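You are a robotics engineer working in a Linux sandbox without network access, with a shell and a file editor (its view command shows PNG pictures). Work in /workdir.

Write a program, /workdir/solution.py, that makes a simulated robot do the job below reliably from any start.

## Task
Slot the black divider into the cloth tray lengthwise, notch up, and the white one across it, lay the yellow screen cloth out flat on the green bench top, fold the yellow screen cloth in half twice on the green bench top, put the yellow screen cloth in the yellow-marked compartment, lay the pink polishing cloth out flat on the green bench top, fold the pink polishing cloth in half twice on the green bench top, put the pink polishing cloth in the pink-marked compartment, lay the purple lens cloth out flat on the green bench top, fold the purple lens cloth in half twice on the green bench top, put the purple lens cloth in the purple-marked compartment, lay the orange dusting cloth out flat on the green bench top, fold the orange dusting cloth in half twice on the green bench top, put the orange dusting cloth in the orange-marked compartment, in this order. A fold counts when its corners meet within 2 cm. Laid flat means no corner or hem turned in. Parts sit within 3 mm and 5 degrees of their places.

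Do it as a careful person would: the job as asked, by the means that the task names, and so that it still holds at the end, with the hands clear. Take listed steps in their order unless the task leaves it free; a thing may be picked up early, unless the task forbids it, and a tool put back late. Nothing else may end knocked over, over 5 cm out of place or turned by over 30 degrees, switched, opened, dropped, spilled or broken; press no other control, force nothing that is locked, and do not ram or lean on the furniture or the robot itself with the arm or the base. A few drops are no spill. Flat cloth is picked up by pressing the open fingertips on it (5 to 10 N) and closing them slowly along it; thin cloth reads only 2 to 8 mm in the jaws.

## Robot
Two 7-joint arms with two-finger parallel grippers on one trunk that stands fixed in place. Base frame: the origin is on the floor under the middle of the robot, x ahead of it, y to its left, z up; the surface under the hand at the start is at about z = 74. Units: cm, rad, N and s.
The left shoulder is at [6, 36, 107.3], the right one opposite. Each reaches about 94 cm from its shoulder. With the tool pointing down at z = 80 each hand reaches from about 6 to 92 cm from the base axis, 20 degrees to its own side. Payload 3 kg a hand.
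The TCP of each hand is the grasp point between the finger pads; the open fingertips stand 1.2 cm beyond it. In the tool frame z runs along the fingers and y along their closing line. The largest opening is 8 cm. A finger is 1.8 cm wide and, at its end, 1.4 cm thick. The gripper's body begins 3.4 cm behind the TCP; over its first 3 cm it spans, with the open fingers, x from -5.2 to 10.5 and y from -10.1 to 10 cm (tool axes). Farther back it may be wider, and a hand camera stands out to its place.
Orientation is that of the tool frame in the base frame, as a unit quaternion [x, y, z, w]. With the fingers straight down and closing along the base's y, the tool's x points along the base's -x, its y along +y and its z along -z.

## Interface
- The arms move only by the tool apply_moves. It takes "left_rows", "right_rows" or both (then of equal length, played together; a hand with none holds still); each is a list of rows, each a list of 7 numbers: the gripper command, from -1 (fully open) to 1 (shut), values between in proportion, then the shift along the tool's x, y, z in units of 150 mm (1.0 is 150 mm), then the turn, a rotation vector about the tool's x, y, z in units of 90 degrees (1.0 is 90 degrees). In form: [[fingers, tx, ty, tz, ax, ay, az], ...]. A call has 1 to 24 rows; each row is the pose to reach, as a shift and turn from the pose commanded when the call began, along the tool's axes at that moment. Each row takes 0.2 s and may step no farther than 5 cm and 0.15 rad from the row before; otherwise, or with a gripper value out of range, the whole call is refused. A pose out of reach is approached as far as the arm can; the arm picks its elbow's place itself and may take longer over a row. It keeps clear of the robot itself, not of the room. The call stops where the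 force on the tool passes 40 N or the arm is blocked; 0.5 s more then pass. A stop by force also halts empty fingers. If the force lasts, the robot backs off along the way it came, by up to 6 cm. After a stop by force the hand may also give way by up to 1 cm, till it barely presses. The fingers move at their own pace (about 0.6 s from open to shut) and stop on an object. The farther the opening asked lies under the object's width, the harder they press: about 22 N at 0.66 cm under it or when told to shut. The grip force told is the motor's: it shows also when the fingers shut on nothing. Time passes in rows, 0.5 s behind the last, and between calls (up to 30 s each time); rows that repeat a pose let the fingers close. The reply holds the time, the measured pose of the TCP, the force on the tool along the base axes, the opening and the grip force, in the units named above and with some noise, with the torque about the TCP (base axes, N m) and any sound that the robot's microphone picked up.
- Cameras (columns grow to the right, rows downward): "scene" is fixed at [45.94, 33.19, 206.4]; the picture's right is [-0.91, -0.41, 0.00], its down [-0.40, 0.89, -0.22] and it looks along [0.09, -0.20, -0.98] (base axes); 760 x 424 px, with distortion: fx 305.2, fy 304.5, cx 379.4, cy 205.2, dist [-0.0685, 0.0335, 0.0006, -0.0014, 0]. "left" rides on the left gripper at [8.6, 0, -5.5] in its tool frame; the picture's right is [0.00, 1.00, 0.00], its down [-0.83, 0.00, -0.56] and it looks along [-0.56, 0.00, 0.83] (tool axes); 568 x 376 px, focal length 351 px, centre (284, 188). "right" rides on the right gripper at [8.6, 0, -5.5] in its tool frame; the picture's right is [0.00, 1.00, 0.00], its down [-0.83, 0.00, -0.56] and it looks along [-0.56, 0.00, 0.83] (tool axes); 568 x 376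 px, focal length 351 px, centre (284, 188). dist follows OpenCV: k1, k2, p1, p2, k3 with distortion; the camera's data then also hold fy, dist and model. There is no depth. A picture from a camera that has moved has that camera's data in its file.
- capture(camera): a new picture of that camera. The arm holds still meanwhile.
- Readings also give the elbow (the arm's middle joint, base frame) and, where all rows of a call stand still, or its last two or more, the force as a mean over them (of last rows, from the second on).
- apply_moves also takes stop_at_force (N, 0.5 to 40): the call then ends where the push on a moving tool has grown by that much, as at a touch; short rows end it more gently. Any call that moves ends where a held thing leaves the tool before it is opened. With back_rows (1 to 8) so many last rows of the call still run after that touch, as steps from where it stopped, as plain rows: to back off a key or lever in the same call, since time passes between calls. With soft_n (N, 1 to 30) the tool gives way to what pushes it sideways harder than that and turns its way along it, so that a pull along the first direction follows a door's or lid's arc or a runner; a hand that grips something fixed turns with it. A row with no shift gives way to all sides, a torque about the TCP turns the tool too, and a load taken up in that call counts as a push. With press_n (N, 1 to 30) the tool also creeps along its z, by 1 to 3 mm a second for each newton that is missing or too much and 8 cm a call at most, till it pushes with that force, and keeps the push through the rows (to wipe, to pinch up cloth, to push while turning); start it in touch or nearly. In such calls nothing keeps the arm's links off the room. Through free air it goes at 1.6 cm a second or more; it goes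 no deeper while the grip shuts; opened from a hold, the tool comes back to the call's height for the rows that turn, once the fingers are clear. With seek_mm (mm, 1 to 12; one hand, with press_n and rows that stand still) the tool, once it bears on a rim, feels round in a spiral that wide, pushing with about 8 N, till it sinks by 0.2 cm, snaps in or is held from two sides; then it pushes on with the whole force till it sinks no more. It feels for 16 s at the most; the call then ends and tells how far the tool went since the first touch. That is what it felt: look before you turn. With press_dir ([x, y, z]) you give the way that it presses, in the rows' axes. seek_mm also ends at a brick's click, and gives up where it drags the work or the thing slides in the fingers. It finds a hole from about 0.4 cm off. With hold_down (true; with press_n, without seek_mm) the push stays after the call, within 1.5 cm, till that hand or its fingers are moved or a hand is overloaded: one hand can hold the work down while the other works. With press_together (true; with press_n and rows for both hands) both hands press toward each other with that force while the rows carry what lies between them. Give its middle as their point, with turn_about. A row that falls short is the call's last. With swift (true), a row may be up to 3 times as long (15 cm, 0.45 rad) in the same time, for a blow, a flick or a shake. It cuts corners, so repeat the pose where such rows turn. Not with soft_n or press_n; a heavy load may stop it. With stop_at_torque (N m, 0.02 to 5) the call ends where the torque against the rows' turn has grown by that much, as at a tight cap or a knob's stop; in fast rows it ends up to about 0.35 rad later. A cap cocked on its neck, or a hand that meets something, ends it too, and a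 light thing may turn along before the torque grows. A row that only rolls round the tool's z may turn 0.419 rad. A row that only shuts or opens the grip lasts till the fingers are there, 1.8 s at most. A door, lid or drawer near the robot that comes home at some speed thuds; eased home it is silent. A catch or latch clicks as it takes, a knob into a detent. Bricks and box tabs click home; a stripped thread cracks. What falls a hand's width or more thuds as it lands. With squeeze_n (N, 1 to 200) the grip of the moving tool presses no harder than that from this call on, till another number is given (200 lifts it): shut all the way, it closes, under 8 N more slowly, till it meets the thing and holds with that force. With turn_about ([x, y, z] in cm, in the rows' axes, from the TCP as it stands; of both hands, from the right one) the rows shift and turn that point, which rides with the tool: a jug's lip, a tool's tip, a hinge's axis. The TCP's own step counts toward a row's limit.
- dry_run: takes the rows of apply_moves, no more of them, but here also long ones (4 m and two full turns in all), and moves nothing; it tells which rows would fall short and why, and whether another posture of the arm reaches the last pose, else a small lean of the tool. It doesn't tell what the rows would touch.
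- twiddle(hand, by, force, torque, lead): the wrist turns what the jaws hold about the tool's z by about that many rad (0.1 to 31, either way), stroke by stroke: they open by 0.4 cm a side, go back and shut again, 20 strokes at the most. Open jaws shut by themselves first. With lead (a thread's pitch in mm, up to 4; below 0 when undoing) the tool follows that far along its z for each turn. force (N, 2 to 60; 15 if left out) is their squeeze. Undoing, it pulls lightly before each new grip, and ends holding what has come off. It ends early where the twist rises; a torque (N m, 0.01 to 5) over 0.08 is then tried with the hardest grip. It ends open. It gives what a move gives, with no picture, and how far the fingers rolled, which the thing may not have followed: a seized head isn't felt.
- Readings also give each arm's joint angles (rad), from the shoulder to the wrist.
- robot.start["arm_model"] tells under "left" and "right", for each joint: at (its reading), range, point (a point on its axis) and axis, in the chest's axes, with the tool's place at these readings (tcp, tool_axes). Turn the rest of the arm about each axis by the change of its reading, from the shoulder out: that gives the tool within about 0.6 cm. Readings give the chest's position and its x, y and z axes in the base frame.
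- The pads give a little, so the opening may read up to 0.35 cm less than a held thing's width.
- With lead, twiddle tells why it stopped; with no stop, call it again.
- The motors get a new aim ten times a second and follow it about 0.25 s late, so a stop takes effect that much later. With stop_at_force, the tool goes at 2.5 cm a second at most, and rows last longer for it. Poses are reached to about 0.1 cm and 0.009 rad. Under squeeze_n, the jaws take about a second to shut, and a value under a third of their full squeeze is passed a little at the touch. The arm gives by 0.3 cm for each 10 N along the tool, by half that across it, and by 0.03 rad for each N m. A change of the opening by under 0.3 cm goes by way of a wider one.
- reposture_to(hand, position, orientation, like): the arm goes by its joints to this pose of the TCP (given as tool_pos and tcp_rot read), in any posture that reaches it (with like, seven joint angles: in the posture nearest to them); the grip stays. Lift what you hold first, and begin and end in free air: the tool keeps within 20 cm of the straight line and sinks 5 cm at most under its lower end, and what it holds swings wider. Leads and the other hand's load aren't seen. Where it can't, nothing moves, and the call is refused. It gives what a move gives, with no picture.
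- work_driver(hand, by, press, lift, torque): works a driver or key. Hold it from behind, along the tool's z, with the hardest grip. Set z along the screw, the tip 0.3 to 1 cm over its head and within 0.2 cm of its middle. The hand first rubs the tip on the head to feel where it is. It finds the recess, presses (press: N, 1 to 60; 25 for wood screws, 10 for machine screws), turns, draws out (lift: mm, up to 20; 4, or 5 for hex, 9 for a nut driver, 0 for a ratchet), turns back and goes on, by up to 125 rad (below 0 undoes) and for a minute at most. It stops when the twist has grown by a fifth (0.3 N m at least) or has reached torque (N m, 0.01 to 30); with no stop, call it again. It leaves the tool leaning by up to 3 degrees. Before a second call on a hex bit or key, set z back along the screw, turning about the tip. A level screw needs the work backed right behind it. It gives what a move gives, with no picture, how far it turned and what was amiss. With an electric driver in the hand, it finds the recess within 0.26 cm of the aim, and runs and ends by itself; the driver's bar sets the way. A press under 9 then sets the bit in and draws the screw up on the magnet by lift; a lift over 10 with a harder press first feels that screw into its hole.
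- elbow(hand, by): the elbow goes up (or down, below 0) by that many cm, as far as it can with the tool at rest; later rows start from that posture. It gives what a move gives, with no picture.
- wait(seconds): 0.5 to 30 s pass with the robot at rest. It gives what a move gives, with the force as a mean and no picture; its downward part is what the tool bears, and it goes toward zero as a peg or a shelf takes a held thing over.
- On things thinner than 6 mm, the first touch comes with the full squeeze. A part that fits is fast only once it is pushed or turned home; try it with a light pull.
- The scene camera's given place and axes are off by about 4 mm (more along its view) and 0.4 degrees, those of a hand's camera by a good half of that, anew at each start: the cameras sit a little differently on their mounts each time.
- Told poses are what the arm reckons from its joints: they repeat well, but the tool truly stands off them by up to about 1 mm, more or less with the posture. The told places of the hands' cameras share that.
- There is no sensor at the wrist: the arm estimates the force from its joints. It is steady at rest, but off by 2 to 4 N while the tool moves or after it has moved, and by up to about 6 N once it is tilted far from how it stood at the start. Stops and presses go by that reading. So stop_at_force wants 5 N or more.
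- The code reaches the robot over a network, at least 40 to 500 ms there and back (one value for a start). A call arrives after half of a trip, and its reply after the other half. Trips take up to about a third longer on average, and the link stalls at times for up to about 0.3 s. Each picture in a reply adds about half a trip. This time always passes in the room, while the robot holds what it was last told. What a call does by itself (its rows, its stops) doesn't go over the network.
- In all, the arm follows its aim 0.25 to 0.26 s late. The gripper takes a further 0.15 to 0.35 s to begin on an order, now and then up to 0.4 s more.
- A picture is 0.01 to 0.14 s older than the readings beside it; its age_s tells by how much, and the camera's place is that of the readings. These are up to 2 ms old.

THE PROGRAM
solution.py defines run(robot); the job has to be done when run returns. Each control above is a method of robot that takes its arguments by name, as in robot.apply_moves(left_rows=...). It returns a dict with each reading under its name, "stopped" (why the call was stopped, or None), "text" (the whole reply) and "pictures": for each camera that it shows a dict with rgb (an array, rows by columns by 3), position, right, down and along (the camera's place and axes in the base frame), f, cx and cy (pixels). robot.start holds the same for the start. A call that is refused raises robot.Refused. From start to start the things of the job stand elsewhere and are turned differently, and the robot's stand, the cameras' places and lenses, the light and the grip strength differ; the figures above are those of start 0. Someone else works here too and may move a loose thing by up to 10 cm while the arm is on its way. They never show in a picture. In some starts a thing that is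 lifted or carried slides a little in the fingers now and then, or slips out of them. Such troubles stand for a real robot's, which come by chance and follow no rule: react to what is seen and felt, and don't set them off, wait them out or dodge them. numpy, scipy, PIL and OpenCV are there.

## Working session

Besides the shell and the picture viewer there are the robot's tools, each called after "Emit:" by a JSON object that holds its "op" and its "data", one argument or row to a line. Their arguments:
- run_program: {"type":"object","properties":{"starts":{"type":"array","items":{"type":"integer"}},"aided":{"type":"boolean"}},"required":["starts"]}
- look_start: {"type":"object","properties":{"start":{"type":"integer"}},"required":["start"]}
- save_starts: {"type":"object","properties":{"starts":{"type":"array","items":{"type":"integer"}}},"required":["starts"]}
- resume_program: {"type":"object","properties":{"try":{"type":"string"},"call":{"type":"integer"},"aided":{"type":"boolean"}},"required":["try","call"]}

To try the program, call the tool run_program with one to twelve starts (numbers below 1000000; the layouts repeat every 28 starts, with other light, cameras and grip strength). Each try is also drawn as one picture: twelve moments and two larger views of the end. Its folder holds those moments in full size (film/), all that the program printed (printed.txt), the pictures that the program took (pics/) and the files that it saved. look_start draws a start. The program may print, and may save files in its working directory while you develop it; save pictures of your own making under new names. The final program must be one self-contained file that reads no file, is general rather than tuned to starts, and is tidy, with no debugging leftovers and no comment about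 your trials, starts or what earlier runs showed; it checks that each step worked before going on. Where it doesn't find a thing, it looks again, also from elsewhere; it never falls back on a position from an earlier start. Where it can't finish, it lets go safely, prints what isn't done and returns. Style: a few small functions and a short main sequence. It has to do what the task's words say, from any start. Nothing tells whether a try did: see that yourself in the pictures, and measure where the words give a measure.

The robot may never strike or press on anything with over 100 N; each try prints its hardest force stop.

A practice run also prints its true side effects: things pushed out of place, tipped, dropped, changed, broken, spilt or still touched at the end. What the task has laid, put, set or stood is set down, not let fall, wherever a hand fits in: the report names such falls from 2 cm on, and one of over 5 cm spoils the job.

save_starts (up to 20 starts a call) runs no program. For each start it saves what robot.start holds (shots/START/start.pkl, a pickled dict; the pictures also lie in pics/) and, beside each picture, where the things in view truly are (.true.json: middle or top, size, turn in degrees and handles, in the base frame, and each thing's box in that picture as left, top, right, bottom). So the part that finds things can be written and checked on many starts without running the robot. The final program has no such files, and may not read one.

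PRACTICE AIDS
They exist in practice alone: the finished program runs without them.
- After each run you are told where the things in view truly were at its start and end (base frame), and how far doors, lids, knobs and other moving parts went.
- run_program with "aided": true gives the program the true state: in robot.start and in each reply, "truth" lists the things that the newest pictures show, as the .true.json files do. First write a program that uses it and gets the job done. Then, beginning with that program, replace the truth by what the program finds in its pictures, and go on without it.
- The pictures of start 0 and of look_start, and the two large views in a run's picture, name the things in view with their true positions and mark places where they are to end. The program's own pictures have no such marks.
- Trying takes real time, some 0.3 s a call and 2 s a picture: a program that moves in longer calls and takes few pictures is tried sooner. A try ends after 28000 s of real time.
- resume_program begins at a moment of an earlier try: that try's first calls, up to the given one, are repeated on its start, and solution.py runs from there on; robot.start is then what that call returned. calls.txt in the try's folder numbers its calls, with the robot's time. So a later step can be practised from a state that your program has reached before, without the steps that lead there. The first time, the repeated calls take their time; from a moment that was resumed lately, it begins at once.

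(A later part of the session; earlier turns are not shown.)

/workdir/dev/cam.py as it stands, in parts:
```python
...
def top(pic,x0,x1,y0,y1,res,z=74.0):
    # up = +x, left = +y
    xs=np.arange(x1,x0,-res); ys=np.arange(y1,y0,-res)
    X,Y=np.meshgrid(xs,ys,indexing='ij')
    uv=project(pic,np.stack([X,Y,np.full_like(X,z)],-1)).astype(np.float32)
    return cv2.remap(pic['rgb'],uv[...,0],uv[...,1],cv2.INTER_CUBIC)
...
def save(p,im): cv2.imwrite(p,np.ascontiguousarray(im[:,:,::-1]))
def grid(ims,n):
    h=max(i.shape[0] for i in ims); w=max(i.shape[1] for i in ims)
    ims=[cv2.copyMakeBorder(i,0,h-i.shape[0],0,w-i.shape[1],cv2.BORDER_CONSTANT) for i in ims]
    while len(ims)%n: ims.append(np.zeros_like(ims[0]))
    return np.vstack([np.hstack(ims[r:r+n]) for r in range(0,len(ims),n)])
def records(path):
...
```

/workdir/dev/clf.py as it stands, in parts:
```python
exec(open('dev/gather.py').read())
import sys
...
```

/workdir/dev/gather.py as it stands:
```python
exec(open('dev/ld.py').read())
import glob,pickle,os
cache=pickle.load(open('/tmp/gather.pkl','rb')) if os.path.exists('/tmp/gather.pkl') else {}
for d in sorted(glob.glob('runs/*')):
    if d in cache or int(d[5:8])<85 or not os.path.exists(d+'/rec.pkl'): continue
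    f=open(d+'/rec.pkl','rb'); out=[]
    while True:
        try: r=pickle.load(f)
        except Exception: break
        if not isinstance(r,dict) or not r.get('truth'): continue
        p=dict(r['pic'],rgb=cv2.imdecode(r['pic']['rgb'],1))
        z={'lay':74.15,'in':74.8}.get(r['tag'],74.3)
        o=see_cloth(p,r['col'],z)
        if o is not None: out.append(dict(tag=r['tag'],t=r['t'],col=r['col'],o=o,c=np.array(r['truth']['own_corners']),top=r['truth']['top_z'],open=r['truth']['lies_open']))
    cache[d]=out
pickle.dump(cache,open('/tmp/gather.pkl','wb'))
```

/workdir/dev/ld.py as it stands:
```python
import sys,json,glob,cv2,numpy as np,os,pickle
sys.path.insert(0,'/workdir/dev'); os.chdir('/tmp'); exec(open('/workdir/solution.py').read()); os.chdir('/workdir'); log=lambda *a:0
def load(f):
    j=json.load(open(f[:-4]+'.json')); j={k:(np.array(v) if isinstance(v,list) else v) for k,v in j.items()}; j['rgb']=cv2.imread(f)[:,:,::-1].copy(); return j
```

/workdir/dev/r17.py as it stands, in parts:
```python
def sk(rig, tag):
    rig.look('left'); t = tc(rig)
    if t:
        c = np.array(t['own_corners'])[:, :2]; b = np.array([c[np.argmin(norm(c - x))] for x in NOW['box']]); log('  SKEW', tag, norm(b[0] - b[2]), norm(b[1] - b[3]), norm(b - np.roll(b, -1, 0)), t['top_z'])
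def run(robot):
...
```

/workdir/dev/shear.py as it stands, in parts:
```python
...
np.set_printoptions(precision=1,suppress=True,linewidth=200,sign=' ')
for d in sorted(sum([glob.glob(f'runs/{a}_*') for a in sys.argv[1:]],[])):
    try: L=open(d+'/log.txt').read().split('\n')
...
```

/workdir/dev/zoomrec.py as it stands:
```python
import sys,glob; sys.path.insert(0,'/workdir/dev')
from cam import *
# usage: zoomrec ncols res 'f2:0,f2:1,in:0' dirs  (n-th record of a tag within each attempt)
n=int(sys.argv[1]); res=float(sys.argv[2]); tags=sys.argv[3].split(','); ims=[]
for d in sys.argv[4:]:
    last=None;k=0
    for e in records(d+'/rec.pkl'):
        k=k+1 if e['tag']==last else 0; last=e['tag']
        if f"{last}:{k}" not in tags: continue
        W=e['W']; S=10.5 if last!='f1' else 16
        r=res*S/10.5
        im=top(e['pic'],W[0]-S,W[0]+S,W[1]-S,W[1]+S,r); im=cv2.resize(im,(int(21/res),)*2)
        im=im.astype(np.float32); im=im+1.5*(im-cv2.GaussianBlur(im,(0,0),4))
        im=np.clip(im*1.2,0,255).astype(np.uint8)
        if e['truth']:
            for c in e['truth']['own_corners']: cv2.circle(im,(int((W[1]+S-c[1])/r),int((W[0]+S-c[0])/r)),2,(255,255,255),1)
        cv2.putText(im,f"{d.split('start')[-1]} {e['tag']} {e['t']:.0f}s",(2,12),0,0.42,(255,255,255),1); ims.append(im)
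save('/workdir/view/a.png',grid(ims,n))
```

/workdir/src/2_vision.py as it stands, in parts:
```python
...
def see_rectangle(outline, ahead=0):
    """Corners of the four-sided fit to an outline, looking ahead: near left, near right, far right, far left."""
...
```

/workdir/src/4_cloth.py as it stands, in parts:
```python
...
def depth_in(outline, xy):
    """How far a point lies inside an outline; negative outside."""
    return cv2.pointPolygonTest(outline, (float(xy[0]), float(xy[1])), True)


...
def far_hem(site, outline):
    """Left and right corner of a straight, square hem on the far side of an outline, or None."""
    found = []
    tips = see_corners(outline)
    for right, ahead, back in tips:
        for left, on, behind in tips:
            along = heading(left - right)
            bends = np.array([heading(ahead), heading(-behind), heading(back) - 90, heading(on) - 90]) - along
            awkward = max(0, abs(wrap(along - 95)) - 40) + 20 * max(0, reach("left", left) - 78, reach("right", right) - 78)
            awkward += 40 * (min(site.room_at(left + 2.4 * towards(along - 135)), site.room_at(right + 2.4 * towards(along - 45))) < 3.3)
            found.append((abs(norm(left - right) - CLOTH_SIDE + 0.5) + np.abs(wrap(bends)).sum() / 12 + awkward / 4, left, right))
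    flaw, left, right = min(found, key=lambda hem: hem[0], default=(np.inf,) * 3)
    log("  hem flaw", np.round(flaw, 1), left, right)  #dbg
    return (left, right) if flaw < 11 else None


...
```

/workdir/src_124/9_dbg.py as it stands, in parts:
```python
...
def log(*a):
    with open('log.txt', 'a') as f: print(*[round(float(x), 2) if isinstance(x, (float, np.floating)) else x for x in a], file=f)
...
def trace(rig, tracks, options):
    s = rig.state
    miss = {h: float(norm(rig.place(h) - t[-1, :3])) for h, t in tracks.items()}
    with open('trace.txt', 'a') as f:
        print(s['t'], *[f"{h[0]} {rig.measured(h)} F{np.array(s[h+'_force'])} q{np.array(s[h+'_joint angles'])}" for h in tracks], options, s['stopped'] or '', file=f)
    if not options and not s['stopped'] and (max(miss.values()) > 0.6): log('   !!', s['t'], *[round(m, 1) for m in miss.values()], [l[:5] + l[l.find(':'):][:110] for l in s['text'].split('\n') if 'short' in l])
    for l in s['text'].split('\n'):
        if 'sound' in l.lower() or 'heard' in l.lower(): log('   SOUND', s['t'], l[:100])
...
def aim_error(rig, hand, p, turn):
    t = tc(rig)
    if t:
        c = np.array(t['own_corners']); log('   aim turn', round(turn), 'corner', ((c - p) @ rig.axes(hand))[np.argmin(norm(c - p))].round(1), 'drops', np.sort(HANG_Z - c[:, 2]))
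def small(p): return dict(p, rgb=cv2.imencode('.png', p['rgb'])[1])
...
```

```bash
cd /workdir; python3 dev/zoomrec.py 6 0.07 f1:0 runs/126_*; for d in runs/126_*; do grep -E "skew|corners doubled|rel strip" $d/log.txt | awk -v d=${d#*start} '/skew/{printf "\n%s %s", d, $2; n=0} /rel strip/{if(!n++){$1="";$2=""; printf "%s", $0}}' | sed 's/, /,/g'; done
```

```text
191 1.09  [[-0.2,0.2,0.5],[-0.7,0.1,0.7],[-25.5,0.3,0.7],[-24.6,0.2,-0.3]] 25.3
192 -0.36  [[-2.2,1.5,0.1],[-0.0,0.3,0.4],[-24.3,-0.4,0.6],[-25.9,0.4,0.2]] 25.9
192 0.35  [[-0.3,0.1,0.5],[-0.1,0.2,0.7],[-24.9,-0.5,0.3],[-25.2,0.1,-0.5]] 25.1
193 1.13
193 0.67  [[-0.3,-0.0,0.1],[-0.2,0.7,1.4],[-24.8,-0.1,0.8],[-25.3,-0.1,0.1]] 25.1
194 1.66  [[-0.0,0.4,0.1],[-1.1,0.0,0.6],[-25.6,-0.0,0.4],[-25.0,-0.0,0.2]] 25.6
194 0.63  [[-0.7,0.2,0.1],[-0.3,0.3,0.2],[-25.4,-0.2,0.3],[-25.6,0.0,0.2]] 25.2
195 0.67  [[0.4,0.3,0.1],[0.0,0.3,0.3],[-25.0,0.2,-0.1],[-24.6,0.6,-0.4]] 25.4
196 1.0  [[0.1,-0.0,0.1],[-0.4,-0.1,0.3],[-23.1,1.4,0.1],[-25.2,-0.1,0.1]] 25.3
196 0.38  [[-2.1,1.2,0.1],[-0.1,0.1,0.7],[-24.9,1.0,0.3],[-25.7,-0.1,0.1]] 25.6
197 -0.35  [[-0.5,-0.2,0.1],[0.1,0.0,0.3],[-24.5,-0.6,0.3],[-25.8,-0.1,0.1]] 25.9
197 0.45  [[0.1,0.0,0.1],[-0.1,0.4,0.6],[-24.8,-0.1,1.4],[-22.7,2.8,1.0]] 25.0
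198 0.76  [[0.0,0.4,0.5],[-0.0,0.6,0.6],[-24.8,-0.0,0.4],[-25.0,0.1,0.3]] 25.0
198 1.08
199 0.44  [[0.1,-0.1,0.1],[-0.2,0.1,0.3],[-24.9,-0.3,0.6],[-24.9,-0.2,0.1]] 25.0
199 0.79  [[0.1,-0.0,0.2],[0.1,-0.2,0.4],[-24.7,0.2,1.5],[-25.0,-0.2,0.1]] 25.1
200 -0.24  [[-0.8,0.3,0.6],[-0.3,0.1,0.9],[-24.1,0.5,2.1],[-25.8,0.1,0.3]] 25.6
203 0.6
204 0.24  [[-1.2,0.5,0.9],[-0.4,0.1,1.3],[-25.0,-0.5,0.7],[-25.6,-0.1,0.6]] 25.2
```

View /workdir/view/a.png

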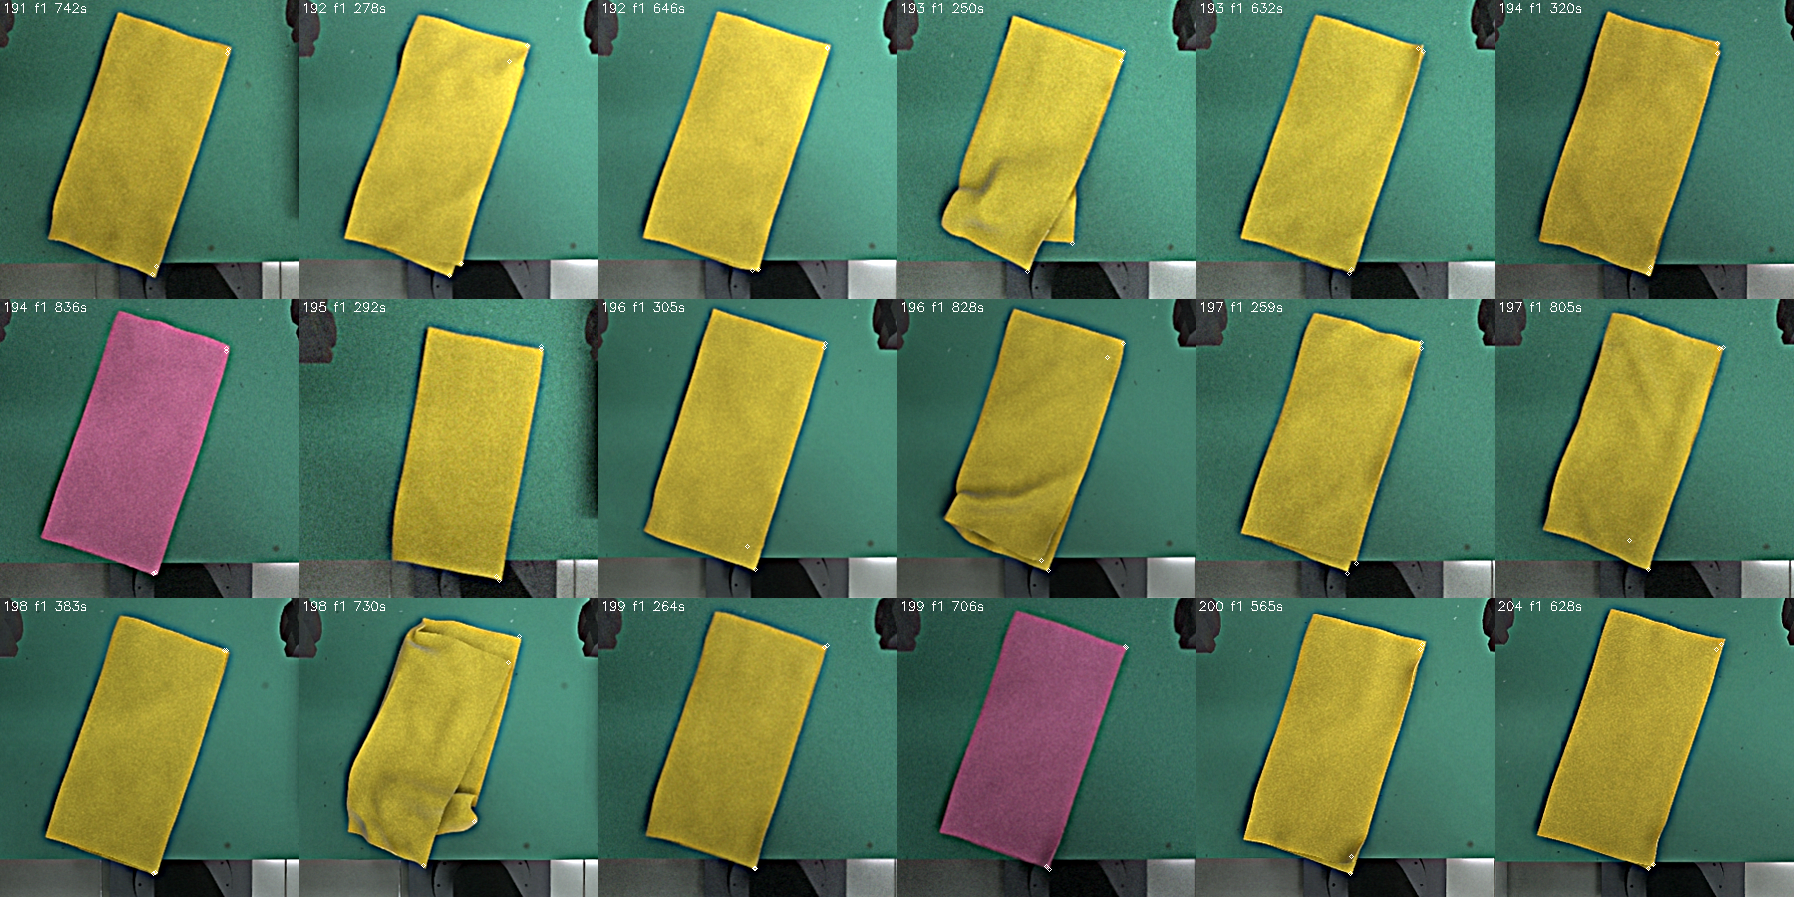

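```bash
cd /workdir; python3 - <<'P'
import glob,re,numpy as np
np.set_printoptions(precision=1,suppress=True,linewidth=200,sign=' ')
c,s=np.cos(np.radians(-18)),np.sin(np.radians(-18))
for d in sorted(glob.glob('runs/12[146]_*')):
    L=open(d+'/log.txt').read().split('\n'); on=False
    T=open(d+'/trace.txt').read().split('\n')
    for l in L:
        if 'skew' in l: on=True; out=[d[5:8]+'/'+d.split('start')[1],l.split()[1]]; n=0
        elif on and 'pinch' in l: out.append(' '.join(re.findall(r', ([0-9.]+)\)',l))); t0=float(l.split()[1])
        elif on and 'doubled' in l:
            C=np.array(eval(l[l.find('[['):]))
            g=[np.array(re.search(r'l \[([^\]]+)\]',x)[1].split(),float) for x in T if x and float(x.split()[0])>t0 and ' l [' in x]
            g=[x for x in g if x[0]<32][0]
            Q=(C-g[:3])@np.array([[c,-s,0],[s,c,0],[0,0,1]]); Q=Q[np.lexsort((Q[:,1],Q[:,0]>6))]; out.append(str(Q.ravel()).replace('  ',' '))
        elif on and '!!' in l: n+=1
        elif on and 'survey' in l: on=False; print(*out,'!'*n,l[l.rfind('['):][1:10])
P
```

```text
124/180 -1.12 0.22 0.26 [ -5.2 -0.6 -12.5 -6.2  1.7 -12.6 18.6  0.7 -12.  17.5  2.3 -11.5] !!  0.9  1.3
124/181 1.02 0.2 0.24 [ -5.2 -0.9 -12.9 -5.9 -0.8 -12.6 18.2 -1.9 -11.4 17.1 -0.7 -12.1] !!!!  0.1  0.6
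124/182 -0.01 0.22 0.24 [ -5.5 -0.7 -12.6 -5.9  1.5 -12.6 18.1 -2. -11.9 17.7  0.1 -11.8] !  0.4  1. 
124/184 -0.72 0.23 0.23 [ -5.6 -0.4 -12.7 -6.3  0.5 -12.1 18.9  0.4 -11.9 17.3  2.2 -11.9] !!!  0.9  0.9
124/185 0.37 0.22 0.24 [ -6.2  0.2 -12.7 -5.7  0.6 -12.4 18.1 -0.7 -11.6 17.7  1.5 -12.1] !!!  0.4  0.9
124/186 -1.43 0.2 0.24 [ -4.4 -1.2 -12.8 -6.2  0.4 -12.7 18.8 -0.5 -11.8 16.5  2.9 -11.8] !!  0.9  1.6
124/187 -0.2 0.2 0.23 [ -5.5 -1.9 -12.7 -5.6  1. -12.5 18.  -2.5 -11.  18.7  1.3 -11.9] !!!!!!!!!!!!!!!!!!  0.6  1.3
124/189 0.31 0.22 0.26 [ -5.2 -1.2 -12.8 -6.2  0. -12.5 18.2 -1.9 -12.  18.2  0.9 -11.8] !!  0.4  1. 
124/190 0.27 0.22 0.24 [ -5.9 -0.9 -12.6 -4.9 -0.6 -12.1 18.2 -0.4 -11.9 18.6  0.5 -11.9] !  0.3  0.5
126/191 1.09 0.23 0.27 [ -5.9 -1.5 -12.7 -5.4  0.4 -12.6 17.6 -2.5 -11.6 18.7  0.5 -12. ] !!!!  0.5  1.3
126/192 -0.36 0.22 0.24 [ -4.6 -1. -12.7 -6.1 -0.2 -12.5 17.7  1. -12.  16.  2.7 -11.8] !!!!  1.8  2.6
126/192 0.35 0.22 0.24 [ -5.7 -1.1 -12.7 -5.8  1. -11.9 18.7 -0.8 -11.6 18.6  1. -11.9] !!!!  0.3  1. 
126/193 1.13 0.23 0.25 [ -6.8  0.3 -10.4 -1.8  3.4 -13.4 16.7 -1.8 -12.  18.  0.7 -12.2] !!!  1.1  5.7
126/193 0.67 0.21 0.23 [ -5.7 -0.8 -12.6 -5.6  1.5 -12.5 18.3 -0.4 -11.2 18.3  1.8 -11.5] !!!!  0.8  1.5
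126/194 1.66 0.2 0.22 [ -6.6  0.3 -12.5 -5.5  0.6 -12.7 17.3 -2.2 -11.6 18.9  0.1 -11.4] !  0.7  1.2
126/194 0.63 0.2 0.22 [ -6.1 -0.3 -12.6 -6.2  0.4 -12.6 18.4 -0.1 -11.9 16.9  2.8 -11.5] !  0.2  0.4
126/195 0.67 0.22 0.25 [ -6.2  0.4 -12.7 -5.4  2. -12.5 18.  -1.7 -11.2 18.  1.1 -12.2] !!!!!!!!!!!!!  0.4  0.6
126/196 1.0 0.21 0.25 [ -5.6  0. -12.8 -3.8  1.7 -12.8 17.8 -0.9 -11.8 18.2  2. -11.9] !  0.5  2.6
126/196 0.38 0.21 0.25 [ -5.4 -1.4 -11.  -5.7  2.9 -12.2 18.6 -0.7 -11.6 17.6  2. -11.8] !  1.4  2.3
126/197 -0.35 0.22 0.24 [ -4.7 -0.6 -12.8 -6.3 -0.2 -12.4 17.6  1.5 -12.  16.6  2.7 -12. ] !!!!  0.7  1.4
126/197 0.45 0.22 0.24 [ -6.5  0.6 -12.2 -5.2  2. -11.8 18.2 -0.3 -11.8 18.4  1.3 -11.9] !!!!  0.6  3.7
126/198 0.76 0.23 0.25 [ -6.4 -0.4 -12.5 -6.4  0.5 -12.6 17.7 -0.4 -11.5 17.8  1.2 -11.5] !  0.2  0.2
126/198 1.08 0.23 0.23 [ -1.7  0.4 -13.4 -7.  1.4 -9.8 16.6 -2.2 -11.5 18.9 -0.6 -11.3] !!  3.1  7.2
126/199 0.44 0.18 0.22 [ -6.2 -1.3 -12.5 -6.1  1.8 -12.3 18.1 -2.5 -11.8 18.7  0.5 -12.2] !  0.4  0.5
126/199 0.79 0.18 0.22 [ -5.9 -1.5 -12.  -6.1  1. -12.4 17.8 -1.7 -12.1 17.6 -0.6 -11.9] !!!!  0.2  1.5
126/200 -0.24 0.22 0.24 [ -4.1 -2.5 -11.6 -6.5  0.7 -12.5 18.4 -0.2 -11.9 18.  0.5 -11.2] !!!!  0.7  2.5
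126/204 0.24 0.21 0.24 [ -5.  -1.4 -12.8 -5.9 -0.6 -12.5 18.6  0.2 -11.9 17.2  1.3 -11.6] !!!!  0.6  0.9
```

```bash
cd /workdir; for n in 191 192 194 195 203; do echo $n; awk '/skew/{on=1} on&&/!!|MISHAP/{print} /survey/{on=0}' runs/126_start$n/log.txt | cut -c1-170 | head -9; done; awk '$1>262 && $1<280' runs/126_start195/trace.txt | cut -c1-300 | sed 's/  */ /g; s/F\[[^]]*\]//g' | head -12; grep -o "'range': \[[^]]*\]" -h start0/* -r 2>/dev/null | head; python3 -c "
import pickle,glob
s=pickle.load(open(sorted(glob.glob('shots/*/start.pkl'))[0],'rb')); m=s['arm_model']['left']; print([j['range'] for j in m['joints']] if 'joints' in m else m)"
```

```text
191
   !! 719.6 8.7 8.3 ['left : row 2 (row 2: the arm would meet the other arm; short by 0.3 cm and 0.017 rad)']
   !! 720.7 7.0 6.6 ['left : row 2 (row 2: the arm would meet the other arm; short by 0.5 cm and 0.017 rad)']
   !! 721.6 7.0 6.5 ['left : row 1 (row 1: the arm would meet the other arm; short by 0.5 cm and 0.017 rad)']
   !! 729.2 1.3 0.1 ['left : row 3 (row 3: the arm would meet the other arm; short by 1.4 cm and 0.0 rad)']
192
   !! 257.9 9.0 8.3 ['left : row 2 (row 2: the arm would meet the other arm; short by 0.7 cm and 0.017 rad)']
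   !! 258.9 7.0 6.5 ['left : row 2 (row 2: the arm would meet the other arm; short by 0.5 cm and 0.017 rad)']
   !! 259.9 7.0 6.5 ['left : row 1 (row 1: the arm would meet the other arm; short by 0.5 cm and 0.017 rad)']
   !! 267.4 2.3 0.1 ['left : row 3 (row 3: the arm would meet the other arm; short by 2.4 cm and 0.0 rad)']
   !! 627.4 8.7 8.3 ['left : row 2 (row 2: the arm would meet the other arm; short by 0.3 cm and 0.017 rad)']
   !! 628.5 6.9 6.5 ['left : row 2 (row 2: the arm would meet the other arm; short by 0.4 cm and 0.017 rad)']
   !! 629.4 6.8 6.5 ['left : row 1 (row 1: the arm would meet the other arm; short by 0.3 cm and 0.017 rad)']
   !! 637.1 1.1 0.0 ['left : row 3 (row 3: the arm would meet the other arm; short by 1.2 cm and 0.0 rad)']
194
   !! 307.4 2.4 0.1 ['left : row 3 (row 3: the arm would meet the other arm; short by 2.4 cm and 0.0 rad)']
   !! 816.8 9.1 8.3 ['left : row 2 (row 2: the arm would meet the other arm; short by 0.8 cm and 0.035 rad)']
195
   !! 260.9 9.1 8.3 ['left : row 2 (row 2: the arm would meet the other arm; short by 0.8 cm and 0.035 rad)']
   !! 261.8 9.0 7.5 ['left : row 1 (row 1: the arm would meet the other arm; short by 1.2 cm and 0.052 rad)']
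   !! 262.7 9.0 7.0 ['left : row 1 (row 1: the arm would meet the other arm; short by 1.2 cm and 0.052 rad)']
   !! 263.6 8.7 5.8 ['left : row 1 (row 1: the arm would meet the other arm; short by 1.3 cm and 0.017 rad)']
   !! 264.5 8.3 4.7 ['left : row 1 (row 1: the arm would meet the other arm; short by 1.4 cm and 0.017 rad)']
   !! 265.9 8.2 2.3 ['left : row 1 (row 1: the arm would meet the other arm; short by 4.0 cm and 0.035 rad)']
   !! 267.0 7.9 1.2 ['left : row 1 (row 1: the arm would meet the other arm; short by 3.9 cm and 0.035 rad)']
   !! 267.9 7.6 0.6 ['left : row 1 (row 1: the arm would meet the other arm; short by 3.6 cm and 0.035 rad)']
   !! 268.7 7.4 0.2 ['left : row 1 (row 1: the arm would meet the other arm; short by 3.6 cm and 0.035 rad)']
203
   !! 698.3 8.9 8.3 ['left : row 2 (row 2: the arm would meet the other arm; short by 0.6 cm and 0.017 rad)']
   !! 699.4 7.3 6.5 ['left : row 2 (row 2: the arm would meet the other arm; short by 0.7 cm and 0.035 rad)']
   !! 700.4 7.2 6.5 ['left : row 1 (row 1: the arm would meet the other arm; short by 0.6 cm and 0.017 rad)']
   !! 709.5 2.3 0.1 ['left : row 3 (row 3: the arm would meet the other arm; short by 2.3 cm and 0.0 rad)']
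MISHAP 722.1 ('yellow',) stopped in row 3 (left hand): the arm was blocked (forearm on something outside); the commanded pose is now the measured one
   !! 767.3 0.5 0.9 []
MISHAP 780.0 ('yellow',) the cloth is not in the fingers
262.7 l [ 29.25 11.8 81.1 -18.07 -2.94 0.23 0.22]  q[-0.41 0.17 1.06 2.86 -0.51 0.28 0.83] r [ 45.51 8.24 79.93 162.1 15.83 0.05 0.25]  q[ 0.56 0.62 0.24 1.94 0.16 0.73 -2.19] {} 
263.6 l [ 29.35 12.02 80.89 -17.96 -2.94 0.23 0.22]  q[-0.38 0.18 1.02 2.86 -0.54 0.28 0.85] r [ 45.77 9.14 79.27 162.12 16.31 -0.11 0.25]  q[ 0.57 0.66 0.24 1.9 0.16 0.74 -2.18] {} 
264.5 l [ 29.48 12.28 80.68 -18.07 -2.94 0.23 0.22]  q[-0.37 0.18 0.99 2.86 -0.56 0.27 0.85] r [ 46.12 10.11 78.69 162.12 16.31 -0.11 0.25]  q[ 0.58 0.69 0.24 1.86 0.15 0.74 -2.17] {} 
265.9 l [ 29.47 12.39 80.69 -18.07 -3.41 0.27 0.42]  q[-0.38 0.19 1.01 2.86 -0.55 0.28 0.84] r [ 46.72 11.97 77.42 162. 15.84 -0.05 0.48]  q[ 0.61 0.76 0.23 1.77 0.13 0.75 -2.14] {} 
267.0 l [ 29.55 12.6 80.47 -18.07 -3.41 0.27 0.42]  q[-0.36 0.19 0.98 2.86 -0.57 0.28 0.85] r [ 47.03 12.93 76.88 162.11 15.96 -0.05 0.48]  q[ 0.64 0.79 0.2 1.73 0.15 0.77 -2.15] {} 
267.9 l [ 29.65 12.86 80.32 -17.97 -3.47 -0.08 0.42]  q[-0.37 0.2 0.96 2.86 -0.58 0.27 0.84] r [ 47.19 13.34 76.48 162. 15.84 -0.05 0.48]  q[ 0.65 0.81 0.2 1.7 0.14 0.77 -2.14] {} 
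268.7 l [ 29.68 13.05 80.15 -17.97 -4.05 -0.06 0.42]  q[-0.36 0.21 0.95 2.86 -0.58 0.28 0.84] r [ 47.26 13.63 76.29 162. 15.84 -0.05 0.5 ]  q[ 0.65 0.82 0.2 1.69 0.14 0.77 -2.14] {} 
269.7 l [ 29.78 13.22 80.1 -17.97 -4.05 -0.06 0.42]  q[-0.36 0.21 0.95 2.86 -0.59 0.27 0.84] r [ 47.31 13.71 76.33 162.12 16.31 -0.11 0.5 ]  q[ 0.64 0.82 0.21 1.68 0.15 0.78 -2.15] {} 
271.1 l [ 29.77 13.47 79.98 -17.96 -3.94 -0.04 0.64]  q[-0.36 0.21 0.93 2.86 -0.6 0.27 0.84] r [ 47.35 13.81 76.32 162.12 16.31 -0.11 0.78]  q[ 0.64 0.82 0.21 1.68 0.15 0.78 -2.15] {} 
273.0 l [ 30.08 14.43 79.28 -17.96 -4.52 -0.02 0.87]  q[-0.33 0.23 0.86 2.86 -0.66 0.26 0.85] r [ 47.46 13.88 76.24 161.99 16.18 0. 0.78]  q[ 0.58 0.84 0.28 1.67 0.06 0.78 -2.09] {} 
278.4 l [ 32.83 22.97 77.49 -17.77 -8.13 0.01 3.98]  q[-1.1 0.72 1.17 2.79 -1.34 0.72 1.02] r [ 48.56 17.81 77.44 161.86 15.93 0.1 3.98]  q[ 0.5 0.95 0.44 1.49 -0.14 0.88 -1.94] {} 
{'at': [0.37437, -0.02775, 0.13299, 2.30087, 0.00454, 0.86935, 0.50492], 'range': [[-2.86234, 2.86234], [-1.72788, 1.72788], [-2.86234, 2.86234], [0.10472, 3.03687], [-2.86234, 2.86234], [-0.57596, 3.12414], [-3.64774, 2.07694]], 'point': [[6.0, 36.0, 0.0], [6.0, 36.0, 0.0], [5.19, 36.32, 31.59], [12.39, 32.31, 31.81], [42.7, 15.54, 13.29], [42.7, 15.54, 13.29], [50.39, 11.3, 2.58]], 'axis': [[0.0, 0.0, -1.0], [0.3656, 0.9308, 0.0], [0.0258, -0.0101, -0.9996], [0.4858, 0.874, 0.0037], [-0.6682, 0.3687, 0.6462], [0.4833, 0.8755, 0.0002], [0.001, -0.0008, 1.0]], 'slides': [False, False, False, False, False, False, False], 'tcp': [50.38, 11.31, -7.42], 'tool_axes': [[-1.0, -0.0005, 0.001], [-0.0005, 1.0, 0.0008], [-0.001, 0.0008, -1.0]]}
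```

```bash
cd /workdir; cat > dev/flatfail.py <<'P'
exec(open('dev/gather.py').read())
import sys; sys.path.insert(0,'dev')
import cam
ims=[]
for d,out in cache.items():
    if int(d[5:8])<int(sys.argv[1]): continue
    recs=None
    for i,a in enumerate(out):
        if i and a['tag']=='lay' and out[i-1]['tag']=='lay' and cv2.contourArea(out[i-1]['o'])>562 and not out[i-1].get('sm'):
            a['sm']=1; box=see_rectangle(a['o']); b=max(-depth_in(a['o'],x) for x in box)
            if b>0.8:
                recs=recs or {e['t']:e for e in cam.records(d+'/rec.pkl')}
                for q in (out[i-1],a):
                    e=recs[q['t']]; W=e['W']-[2,0]; S=16; r=0.14
                    im=cam.top(e['pic'],W[0]-S,W[0]+S,W[1]-S,W[1]+S,r).astype(np.float32); im=np.clip((im+1.5*(im-cv2.GaussianBlur(im,(0,0),3)))*1.2,0,255).astype(np.uint8)
                    for c in q['c']: p=(int((W[1]+S-c[1])/r),int((W[0]+S-c[0])/r)); cv2.circle(im,p,2,(255,255,255),1); cv2.putText(im,'%.1f'%(c[2]-74),(int(p[0]*.7+25),int(p[1]*.7+38)),0,.35,(0,0,0),1)
                    cv2.putText(im,f"{d.split('start')[-1]} {e['t']:.0f}",(80,115),0,0.42,(255,255,255),1); ims.append(im)
cam.save('view/a.png',cam.grid(ims,8))
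P
python3 dev/flatfail.py 121; for n in 195 198; do awk '/rel strip/{on=1} on{print} /MISHAP/{if(on)exit}' runs/126_start$n/log.txt | grep -v "iron\|elbow" | cut -c1-130 | sed 's/, /,/g'; done
```

```text
   rel strip [[0.4,0.3,0.1],[0.0,0.3,0.3],[-25.0,0.2,-0.1],[-24.6,0.6,-0.4]] 25.4
   scoop 306.7 {'right': (74.07,0.25)}
   grips 0.25 26.9 [ 0.1  0.1 -0.2]
   beyond -1.65
   rel missed [[-4.5,0.5,1.9],[-4.6,0.8,2.7],[-25.0,0.2,-0.1],[-24.6,0.6,-0.4]] 20.6
   rel strip [[0.6,0.5,0.1],[1.1,0.3,0.3],[-23.8,-1.0,0.3],[-24.2,0.2,-0.1]] 25.3
   scoop 337.0 {'right': (74.18,0.53)}
   grips 0.53 19.8 [ 1.5 -0.1  1.6]
   beyond -1.79
   rel missed [[-4.6,-0.1,0.5],[-4.6,-0.6,1.0],[-23.8,-1.0,0.3],[-24.2,0.2,-0.1]] 19.6
   rel strip [[0.7,1.3,0.1],[1.7,-0.5,0.8],[-22.7,-1.3,0.2],[-23.1,-0.1,0.1]] 24.8
   scoop 366.1 {'right': (74.39,0.34)}
   grips 0.34 27.3 [ 0.8 -0.1  2.4]
   beyond -4.16
   rel missed [[-4.9,0.1,0.4],[-4.8,-0.2,0.5],[-22.8,-1.4,0.2],[-23.1,-0.1,0.1]] 18.3
   grips 5.8 0.1 [ 1.3 -0.2 13.4]
MISHAP 384.8 ('yellow',) the cloth is not in the fingers
   rel strip [[0.0,0.4,0.5],[-0.0,0.6,0.6],[-24.8,-0.0,0.4],[-25.0,0.1,0.3]] 25.0
   scoop 397.8 {'right': (74.07,0.21)}
   grips 0.21 20.7 [ 0.1  0.  -0.3]
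   beyond -4.5
   rel missed [[-1.1,1.0,1.1],[-4.5,0.8,2.9],[-24.9,0.1,0.4],[-25.0,0.1,0.3]] 23.9
   rel strip [[-0.2,0.5,0.5],[1.5,0.9,0.9],[-23.6,-1.2,0.3],[-25.0,0.1,0.2]] 26.5
   scoop 426.1 {'right': (74.19,0.0)}
   scoop 438.9 {'right': (74.07,0.28)}
   grips 0.28 20.9 [ 0.1  0.  -0. ]
   beyond -3.84
   rel missed [[-5.2,1.0,2.4],[-5.3,0.8,2.5],[-23.5,-1.2,0.3],[-25.0,0.1,0.2]] 19.9
   rel strip [[0.2,-0.4,0.7],[1.1,1.1,2.5],[-22.6,-1.4,0.3],[-24.1,-0.1,0.3]] 25.3
   scoop 468.0 {'right': (74.19,0.0)}
   scoop 480.4 {'right': (74.09,0.25)}
   grips 0.25 20.8 [ 0.4 -0.   0.4]
   beyond -4.38
   rel missed [[-5.6,0.5,2.1],[-5.6,-0.1,2.8],[-22.6,-1.4,0.3],[-24.1,-0.1,0.3]] 18.6
   grips 5.75 0.0 [ 0.3 -3.6 11.7]
MISHAP 497.6 ('yellow',) the cloth is not in the fingers
```

View /workdir/view/a.png

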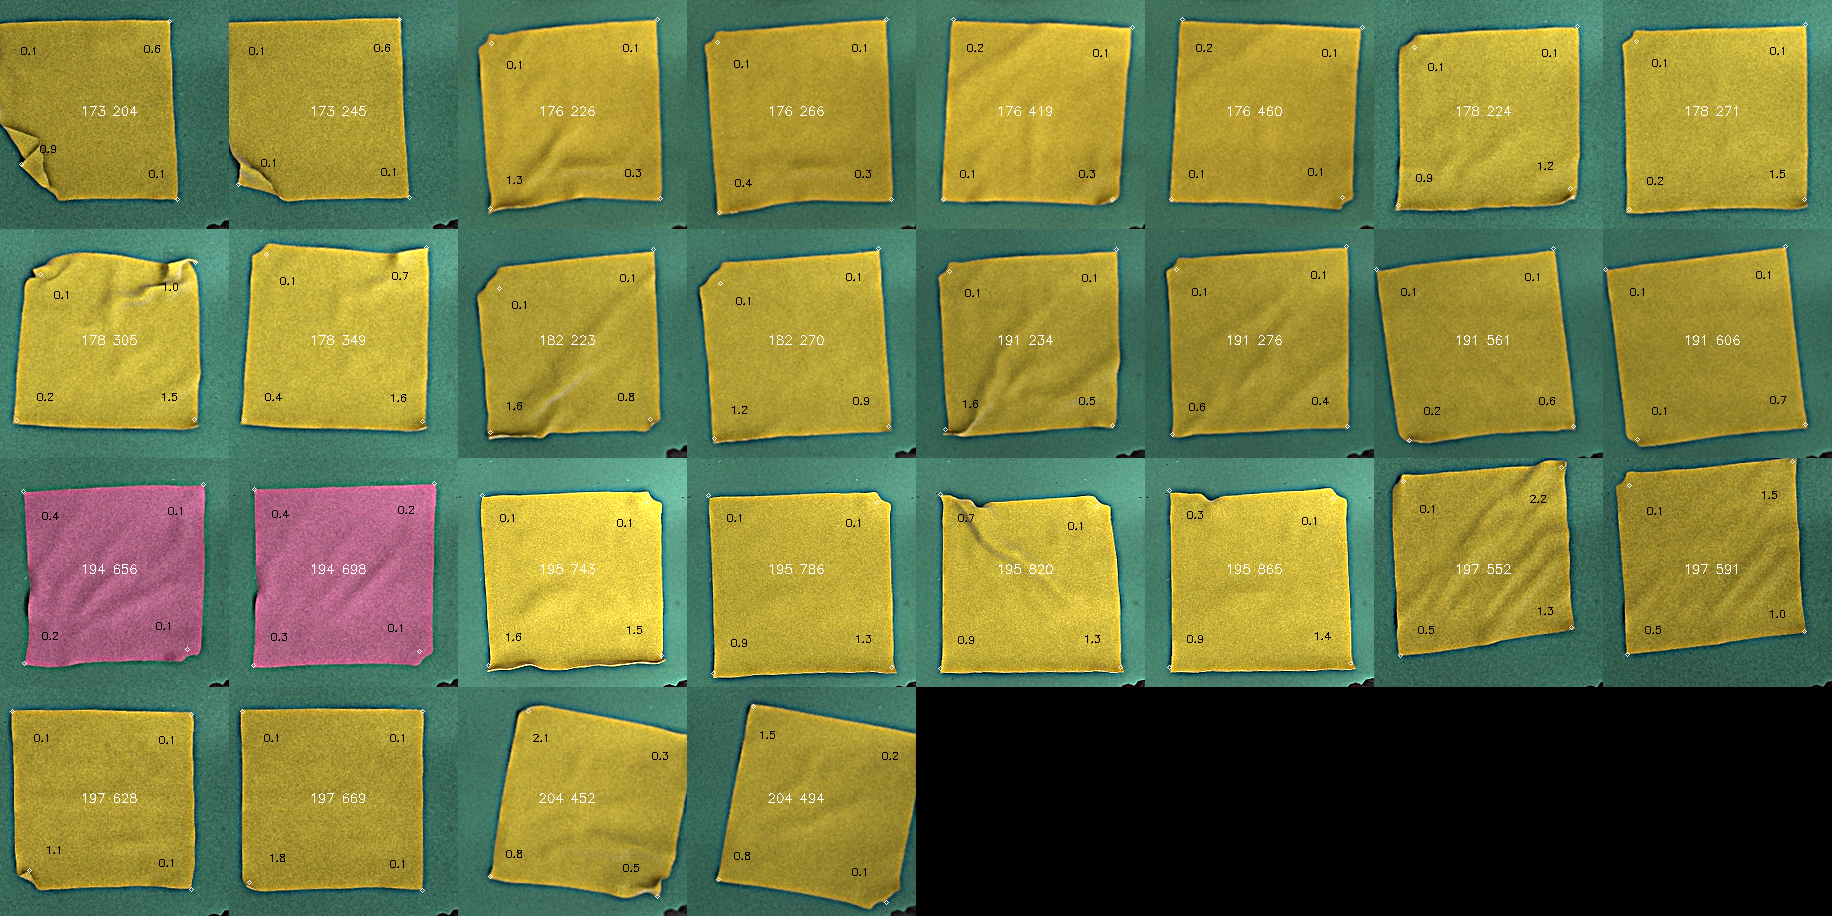

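```bash
cd /workdir; cat > dev/airlays.py <<'P'
import sys,glob,re; sys.path.insert(0,'dev')
from cam import *
ims=[]
for d in sorted(sum([glob.glob(f'runs/{a}_*') for a in sys.argv[1:]],[])):
    recs={round(e['t'],1):e for e in records(d+'/rec.pkl')}; air=False
    for l in open(d+'/log.txt'):
        if l.startswith('  hang'): air=True; who=l.split()[1][0]
        if 'aim turn' in l: aim=l[l.find('['):l.find(']')+1].replace('  ',' '); turn=l.split()[2]
        if 'survey' in l: t=float(l.split()[4])
        if 'hem flaw' in l and air:
            air=False; h=float(l.split()[2]); e=recs.get(round(t,1))
            if not e: continue
            W=e['W']; S=20; r=0.2
            im=top(e['pic'],W[0]-S,W[0]+S,W[1]-S,W[1]+S,r).astype(np.float32); im=np.clip((im+1.5*(im-cv2.GaussianBlur(im,(0,0),3)))*1.2,0,255).astype(np.uint8)
            for c in e['truth']['own_corners']: cv2.circle(im,(int((W[1]+S-c[1])/r),int((W[0]+S-c[0])/r)),2,(255,255,255),1)
            cv2.putText(im,f"{d.split('start')[-1]} {who} h{h} t{turn}",(2,12),0,0.42,(255,255,255),1); cv2.putText(im,aim,(2,195),0,0.42,(255,255,255),1); ims.append((h,im))
save('view/a.png',grid([i for h,i in sorted(ims,key=lambda x:x[0])],9))
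P
python3 dev/airlays.py 126; grep -h rumples runs/126_start{194,204,199}/log.txt | tr -d '\n'; for n in 191 192 193 197 199 200; do echo; echo $n; grep -E "rel (pushed|stowed)|  tips |overhang" runs/126_start$n/log.txt | head -8 | sed 's/   rel//; s/, /,/g'; done
```

```text
   rumples 0.12   rumples 0.15   rumples 0.17   rumples 0.16   rumples 0.11   rumples 0.1   rumples 0.23   rumples 0.28   rumples 0.1   rumples 0.38   rumples 0.32   rumples 0.09   rumples 0.1   rumples 0.09   rumples 0.09   rumples 0.13   rumples 0.1   rumples 0.1   rumples 0.1   rumples 0.11   rumples 0.12
191
 pushed [[0.8,-0.3,0.7],[0.9,-0.6,0.6],[0.3,0.4,0.4],[0.7,-0.3,-0.3]] 1.2
   overhang 1.99
    tips 0.46 [[0.4,-0.1,-1.5],[0.6,-0.0,-1.1],[-0.3,0.1,-1.4],[0.5,0.1,-0.0]]
 stowed [[8.0,0.8,1.1],[7.8,0.7,0.9],[8.1,-0.8,0.7],[7.1,0.1,0.5]] 1.6

192
 pushed [[0.5,-0.5,0.4],[0.5,-0.3,0.3],[0.3,0.4,0.1],[0.8,-0.7,-0.2]] 1.3
   overhang 2.27
    tips 0.44 [[0.6,-0.1,-1.8],[0.4,0.1,-1.9],[-0.3,0.2,-1.6],[1.1,0.2,0.0]]
 stowed [[8.4,1.1,1.2],[8.4,0.7,0.8],[8.2,0.0,0.5],[6.9,0.9,0.5]] 1.7

193
 pushed [[1.4,-0.8,0.9],[0.6,0.4,0.5],[1.0,-0.9,0.8],[0.9,-0.9,0.1]] 1.5
   overhang 2.83
    tips 0.44 [[0.6,-0.1,-1.1],[-0.5,-0.1,-1.6],[1.0,0.1,-0.9],[1.0,0.1,-0.2]]
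 stowed [[7.0,1.0,1.4],[7.8,-0.7,1.0],[7.3,0.7,1.2],[7.1,0.6,0.5]] 1.9

197
 pushed [[0.3,-0.7,1.0],[0.0,0.6,0.6],[0.2,-0.2,0.3],[0.2,-0.5,0.1]] 1.3
   overhang 1.71
    tips 0.44 [[0.8,-0.2,-1.6],[-0.4,-0.0,-1.5],[0.3,0.0,-1.0],[0.7,0.1,-0.3]]
 pushed [[0.4,-0.4,2.2],[0.2,0.4,1.3],[-0.3,0.0,1.0],[3.4,0.4,0.5]] 3.8
   overhang 1.04
    tips 0.4 [[0.6,-0.1,-1.1],[-0.2,0.0,-0.8],[0.2,0.1,-0.8],[-0.2,0.1,2.4]]
 stowed [[6.8,1.0,2.0],[7.0,-0.1,0.9],[7.1,-0.4,0.9],[-6.0,0.2,0.5]] 13.1

199
 pushed [[0.6,-0.7,0.7],[0.3,0.5,-0.5],[0.7,-0.8,0.1],[1.0,-1.0,0.0]] 1.8
   overhang 2.87
    tips 0.44 [[0.3,-0.1,-2.3],[-1.0,0.1,-0.7],[0.8,0.1,-0.9],[1.3,0.1,-0.3]]
 stowed [[9.6,1.2,1.7],[8.6,-0.6,0.5],[7.6,0.9,0.6],[7.3,1.0,0.5]] 2.6
 pushed [[0.4,-0.5,1.1],[0.2,0.0,0.1],[1.0,-0.9,0.7],[1.0,-0.9,0.1]] 1.3
   overhang 2.7
    tips 0.41 [[0.4,-0.1,-2.1],[-0.2,0.2,-1.8],[0.9,0.1,-0.7],[1.2,0.1,0.0]]
 stowed [[8.1,0.9,1.1],[8.5,0.0,0.5],[7.1,0.9,0.7],[6.8,0.8,0.5]] 1.9

200
 pushed [[0.8,0.9,0.8],[0.7,0.4,0.8],[0.8,-0.7,1.0],[0.4,-0.4,0.4]] 1.7
   overhang 2.03
    tips 0.43 [[-0.6,-0.1,-1.4],[-0.3,-0.0,-1.2],[0.9,0.1,-1.0],[0.7,0.1,-0.4]]
 stowed [[7.4,-0.1,1.5],[7.7,-0.2,1.4],[7.5,1.0,1.5],[7.5,0.4,0.6]] 1.2Traceback (most recent call last):
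  File "/workdir/dev/airlays.py", line 9, in <module>
    if 'survey' in l: t=float(l.split()[4])
                              ~~~~~~~~~^^^
IndexError: list index out of range
```

View /workdir/view/a.png

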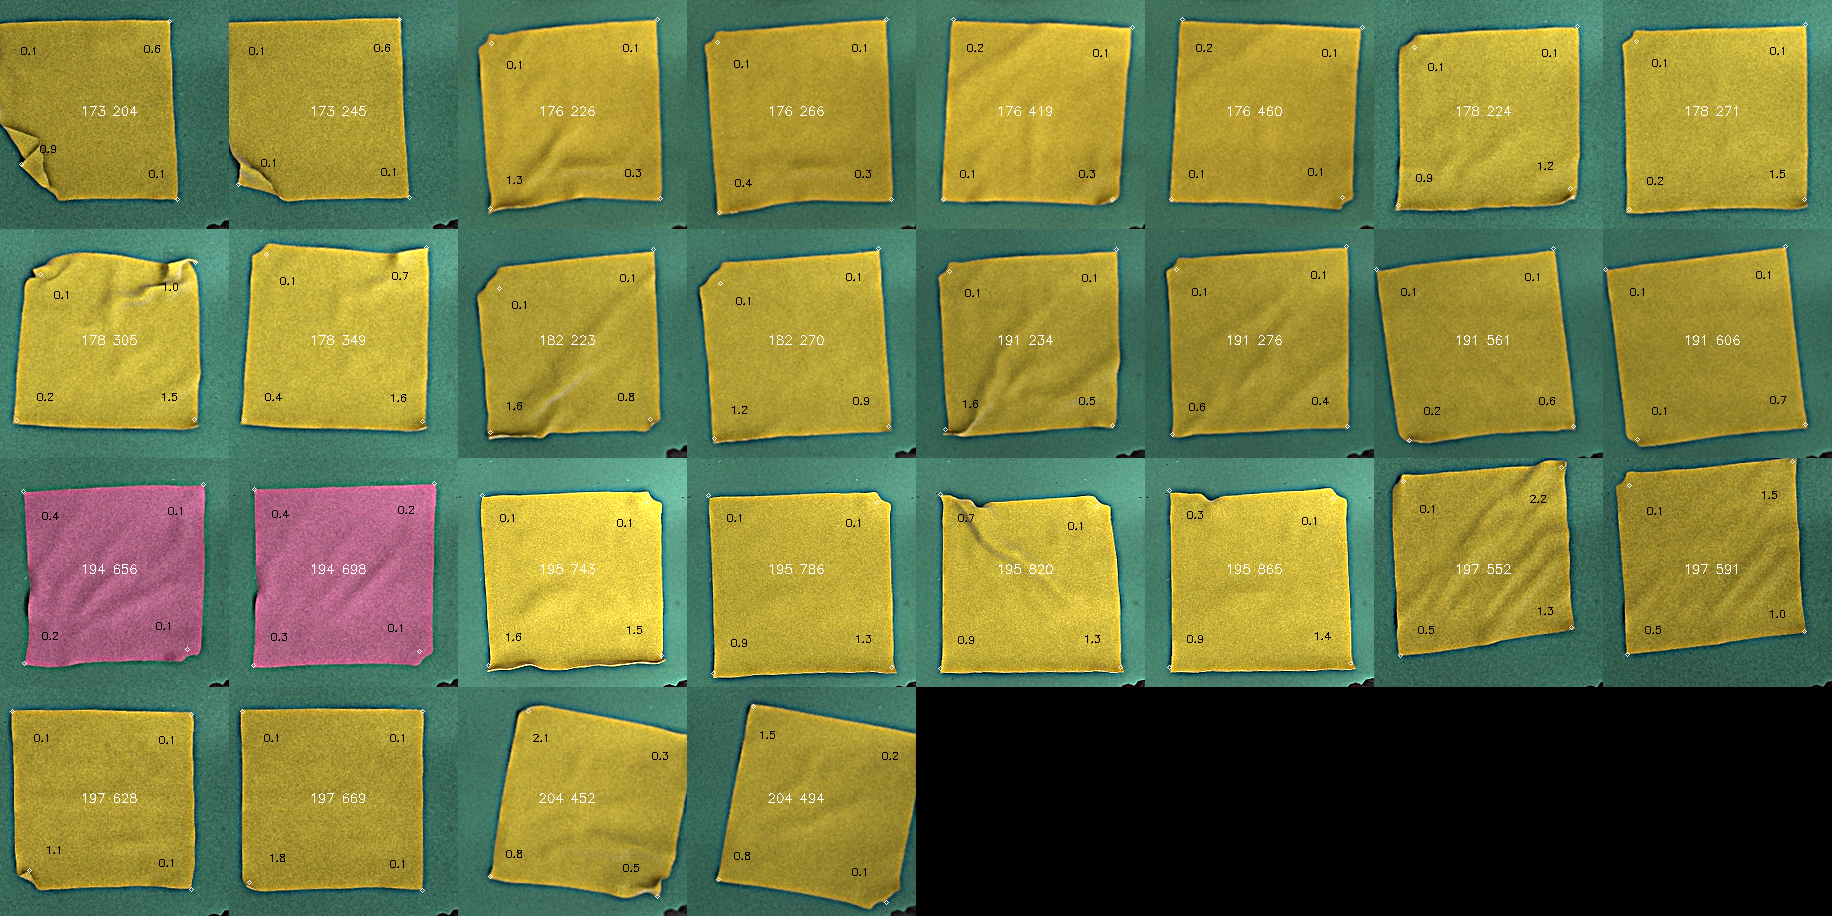

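```bash
cd /workdir; sed -i "s/if 'survey' in l:/if l.startswith(' survey'):/" dev/airlays.py; python3 dev/airlays.py 126; grep -A8 "tips 0.44" runs/126_start197/log.txt | head -9 | cut -c1-150
```

```text
    tips 0.44 [[0.8, -0.2, -1.6], [-0.4, -0.0, -1.5], [0.3, 0.0, -1.0], [0.7, 0.1, -0.3]]
   beyond -0.65
    up 0.44 [[0.8, -0.2, -1.6], [-0.5, -0.0, -1.5], [0.2, 0.1, -1.1], [0.8, 0.1, -0.3]]
   grips 0.44 27.9 [ 0.8  0.1 -0.3]
   elbow 374.1 1.5 right [-0.003, -0.377, 0.471] [0.443, -0.337, 0.026] 0.07 None
   rel drape [[3.8, 1.1, 4.3], [4.1, -0.6, 4.4], [4.2, 0.1, 3.8], [4.3, 0.7, 3.1]] 1.8
   rel let go [[6.9, 0.8, 1.8], [7.9, -0.8, 1.0], [7.6, -0.1, 0.7], [7.3, 0.3, 0.5]] 2.0
   elbow 392.6 1.2 right [0.138, -0.211, 0.161] [0.398, -0.209, -0.091] 0.02 None
 survey yellow in t 393.8 area 163 (0.25, 80.8) [ 2.6  5.4  7.7  7.9 10.6 11.8]
```

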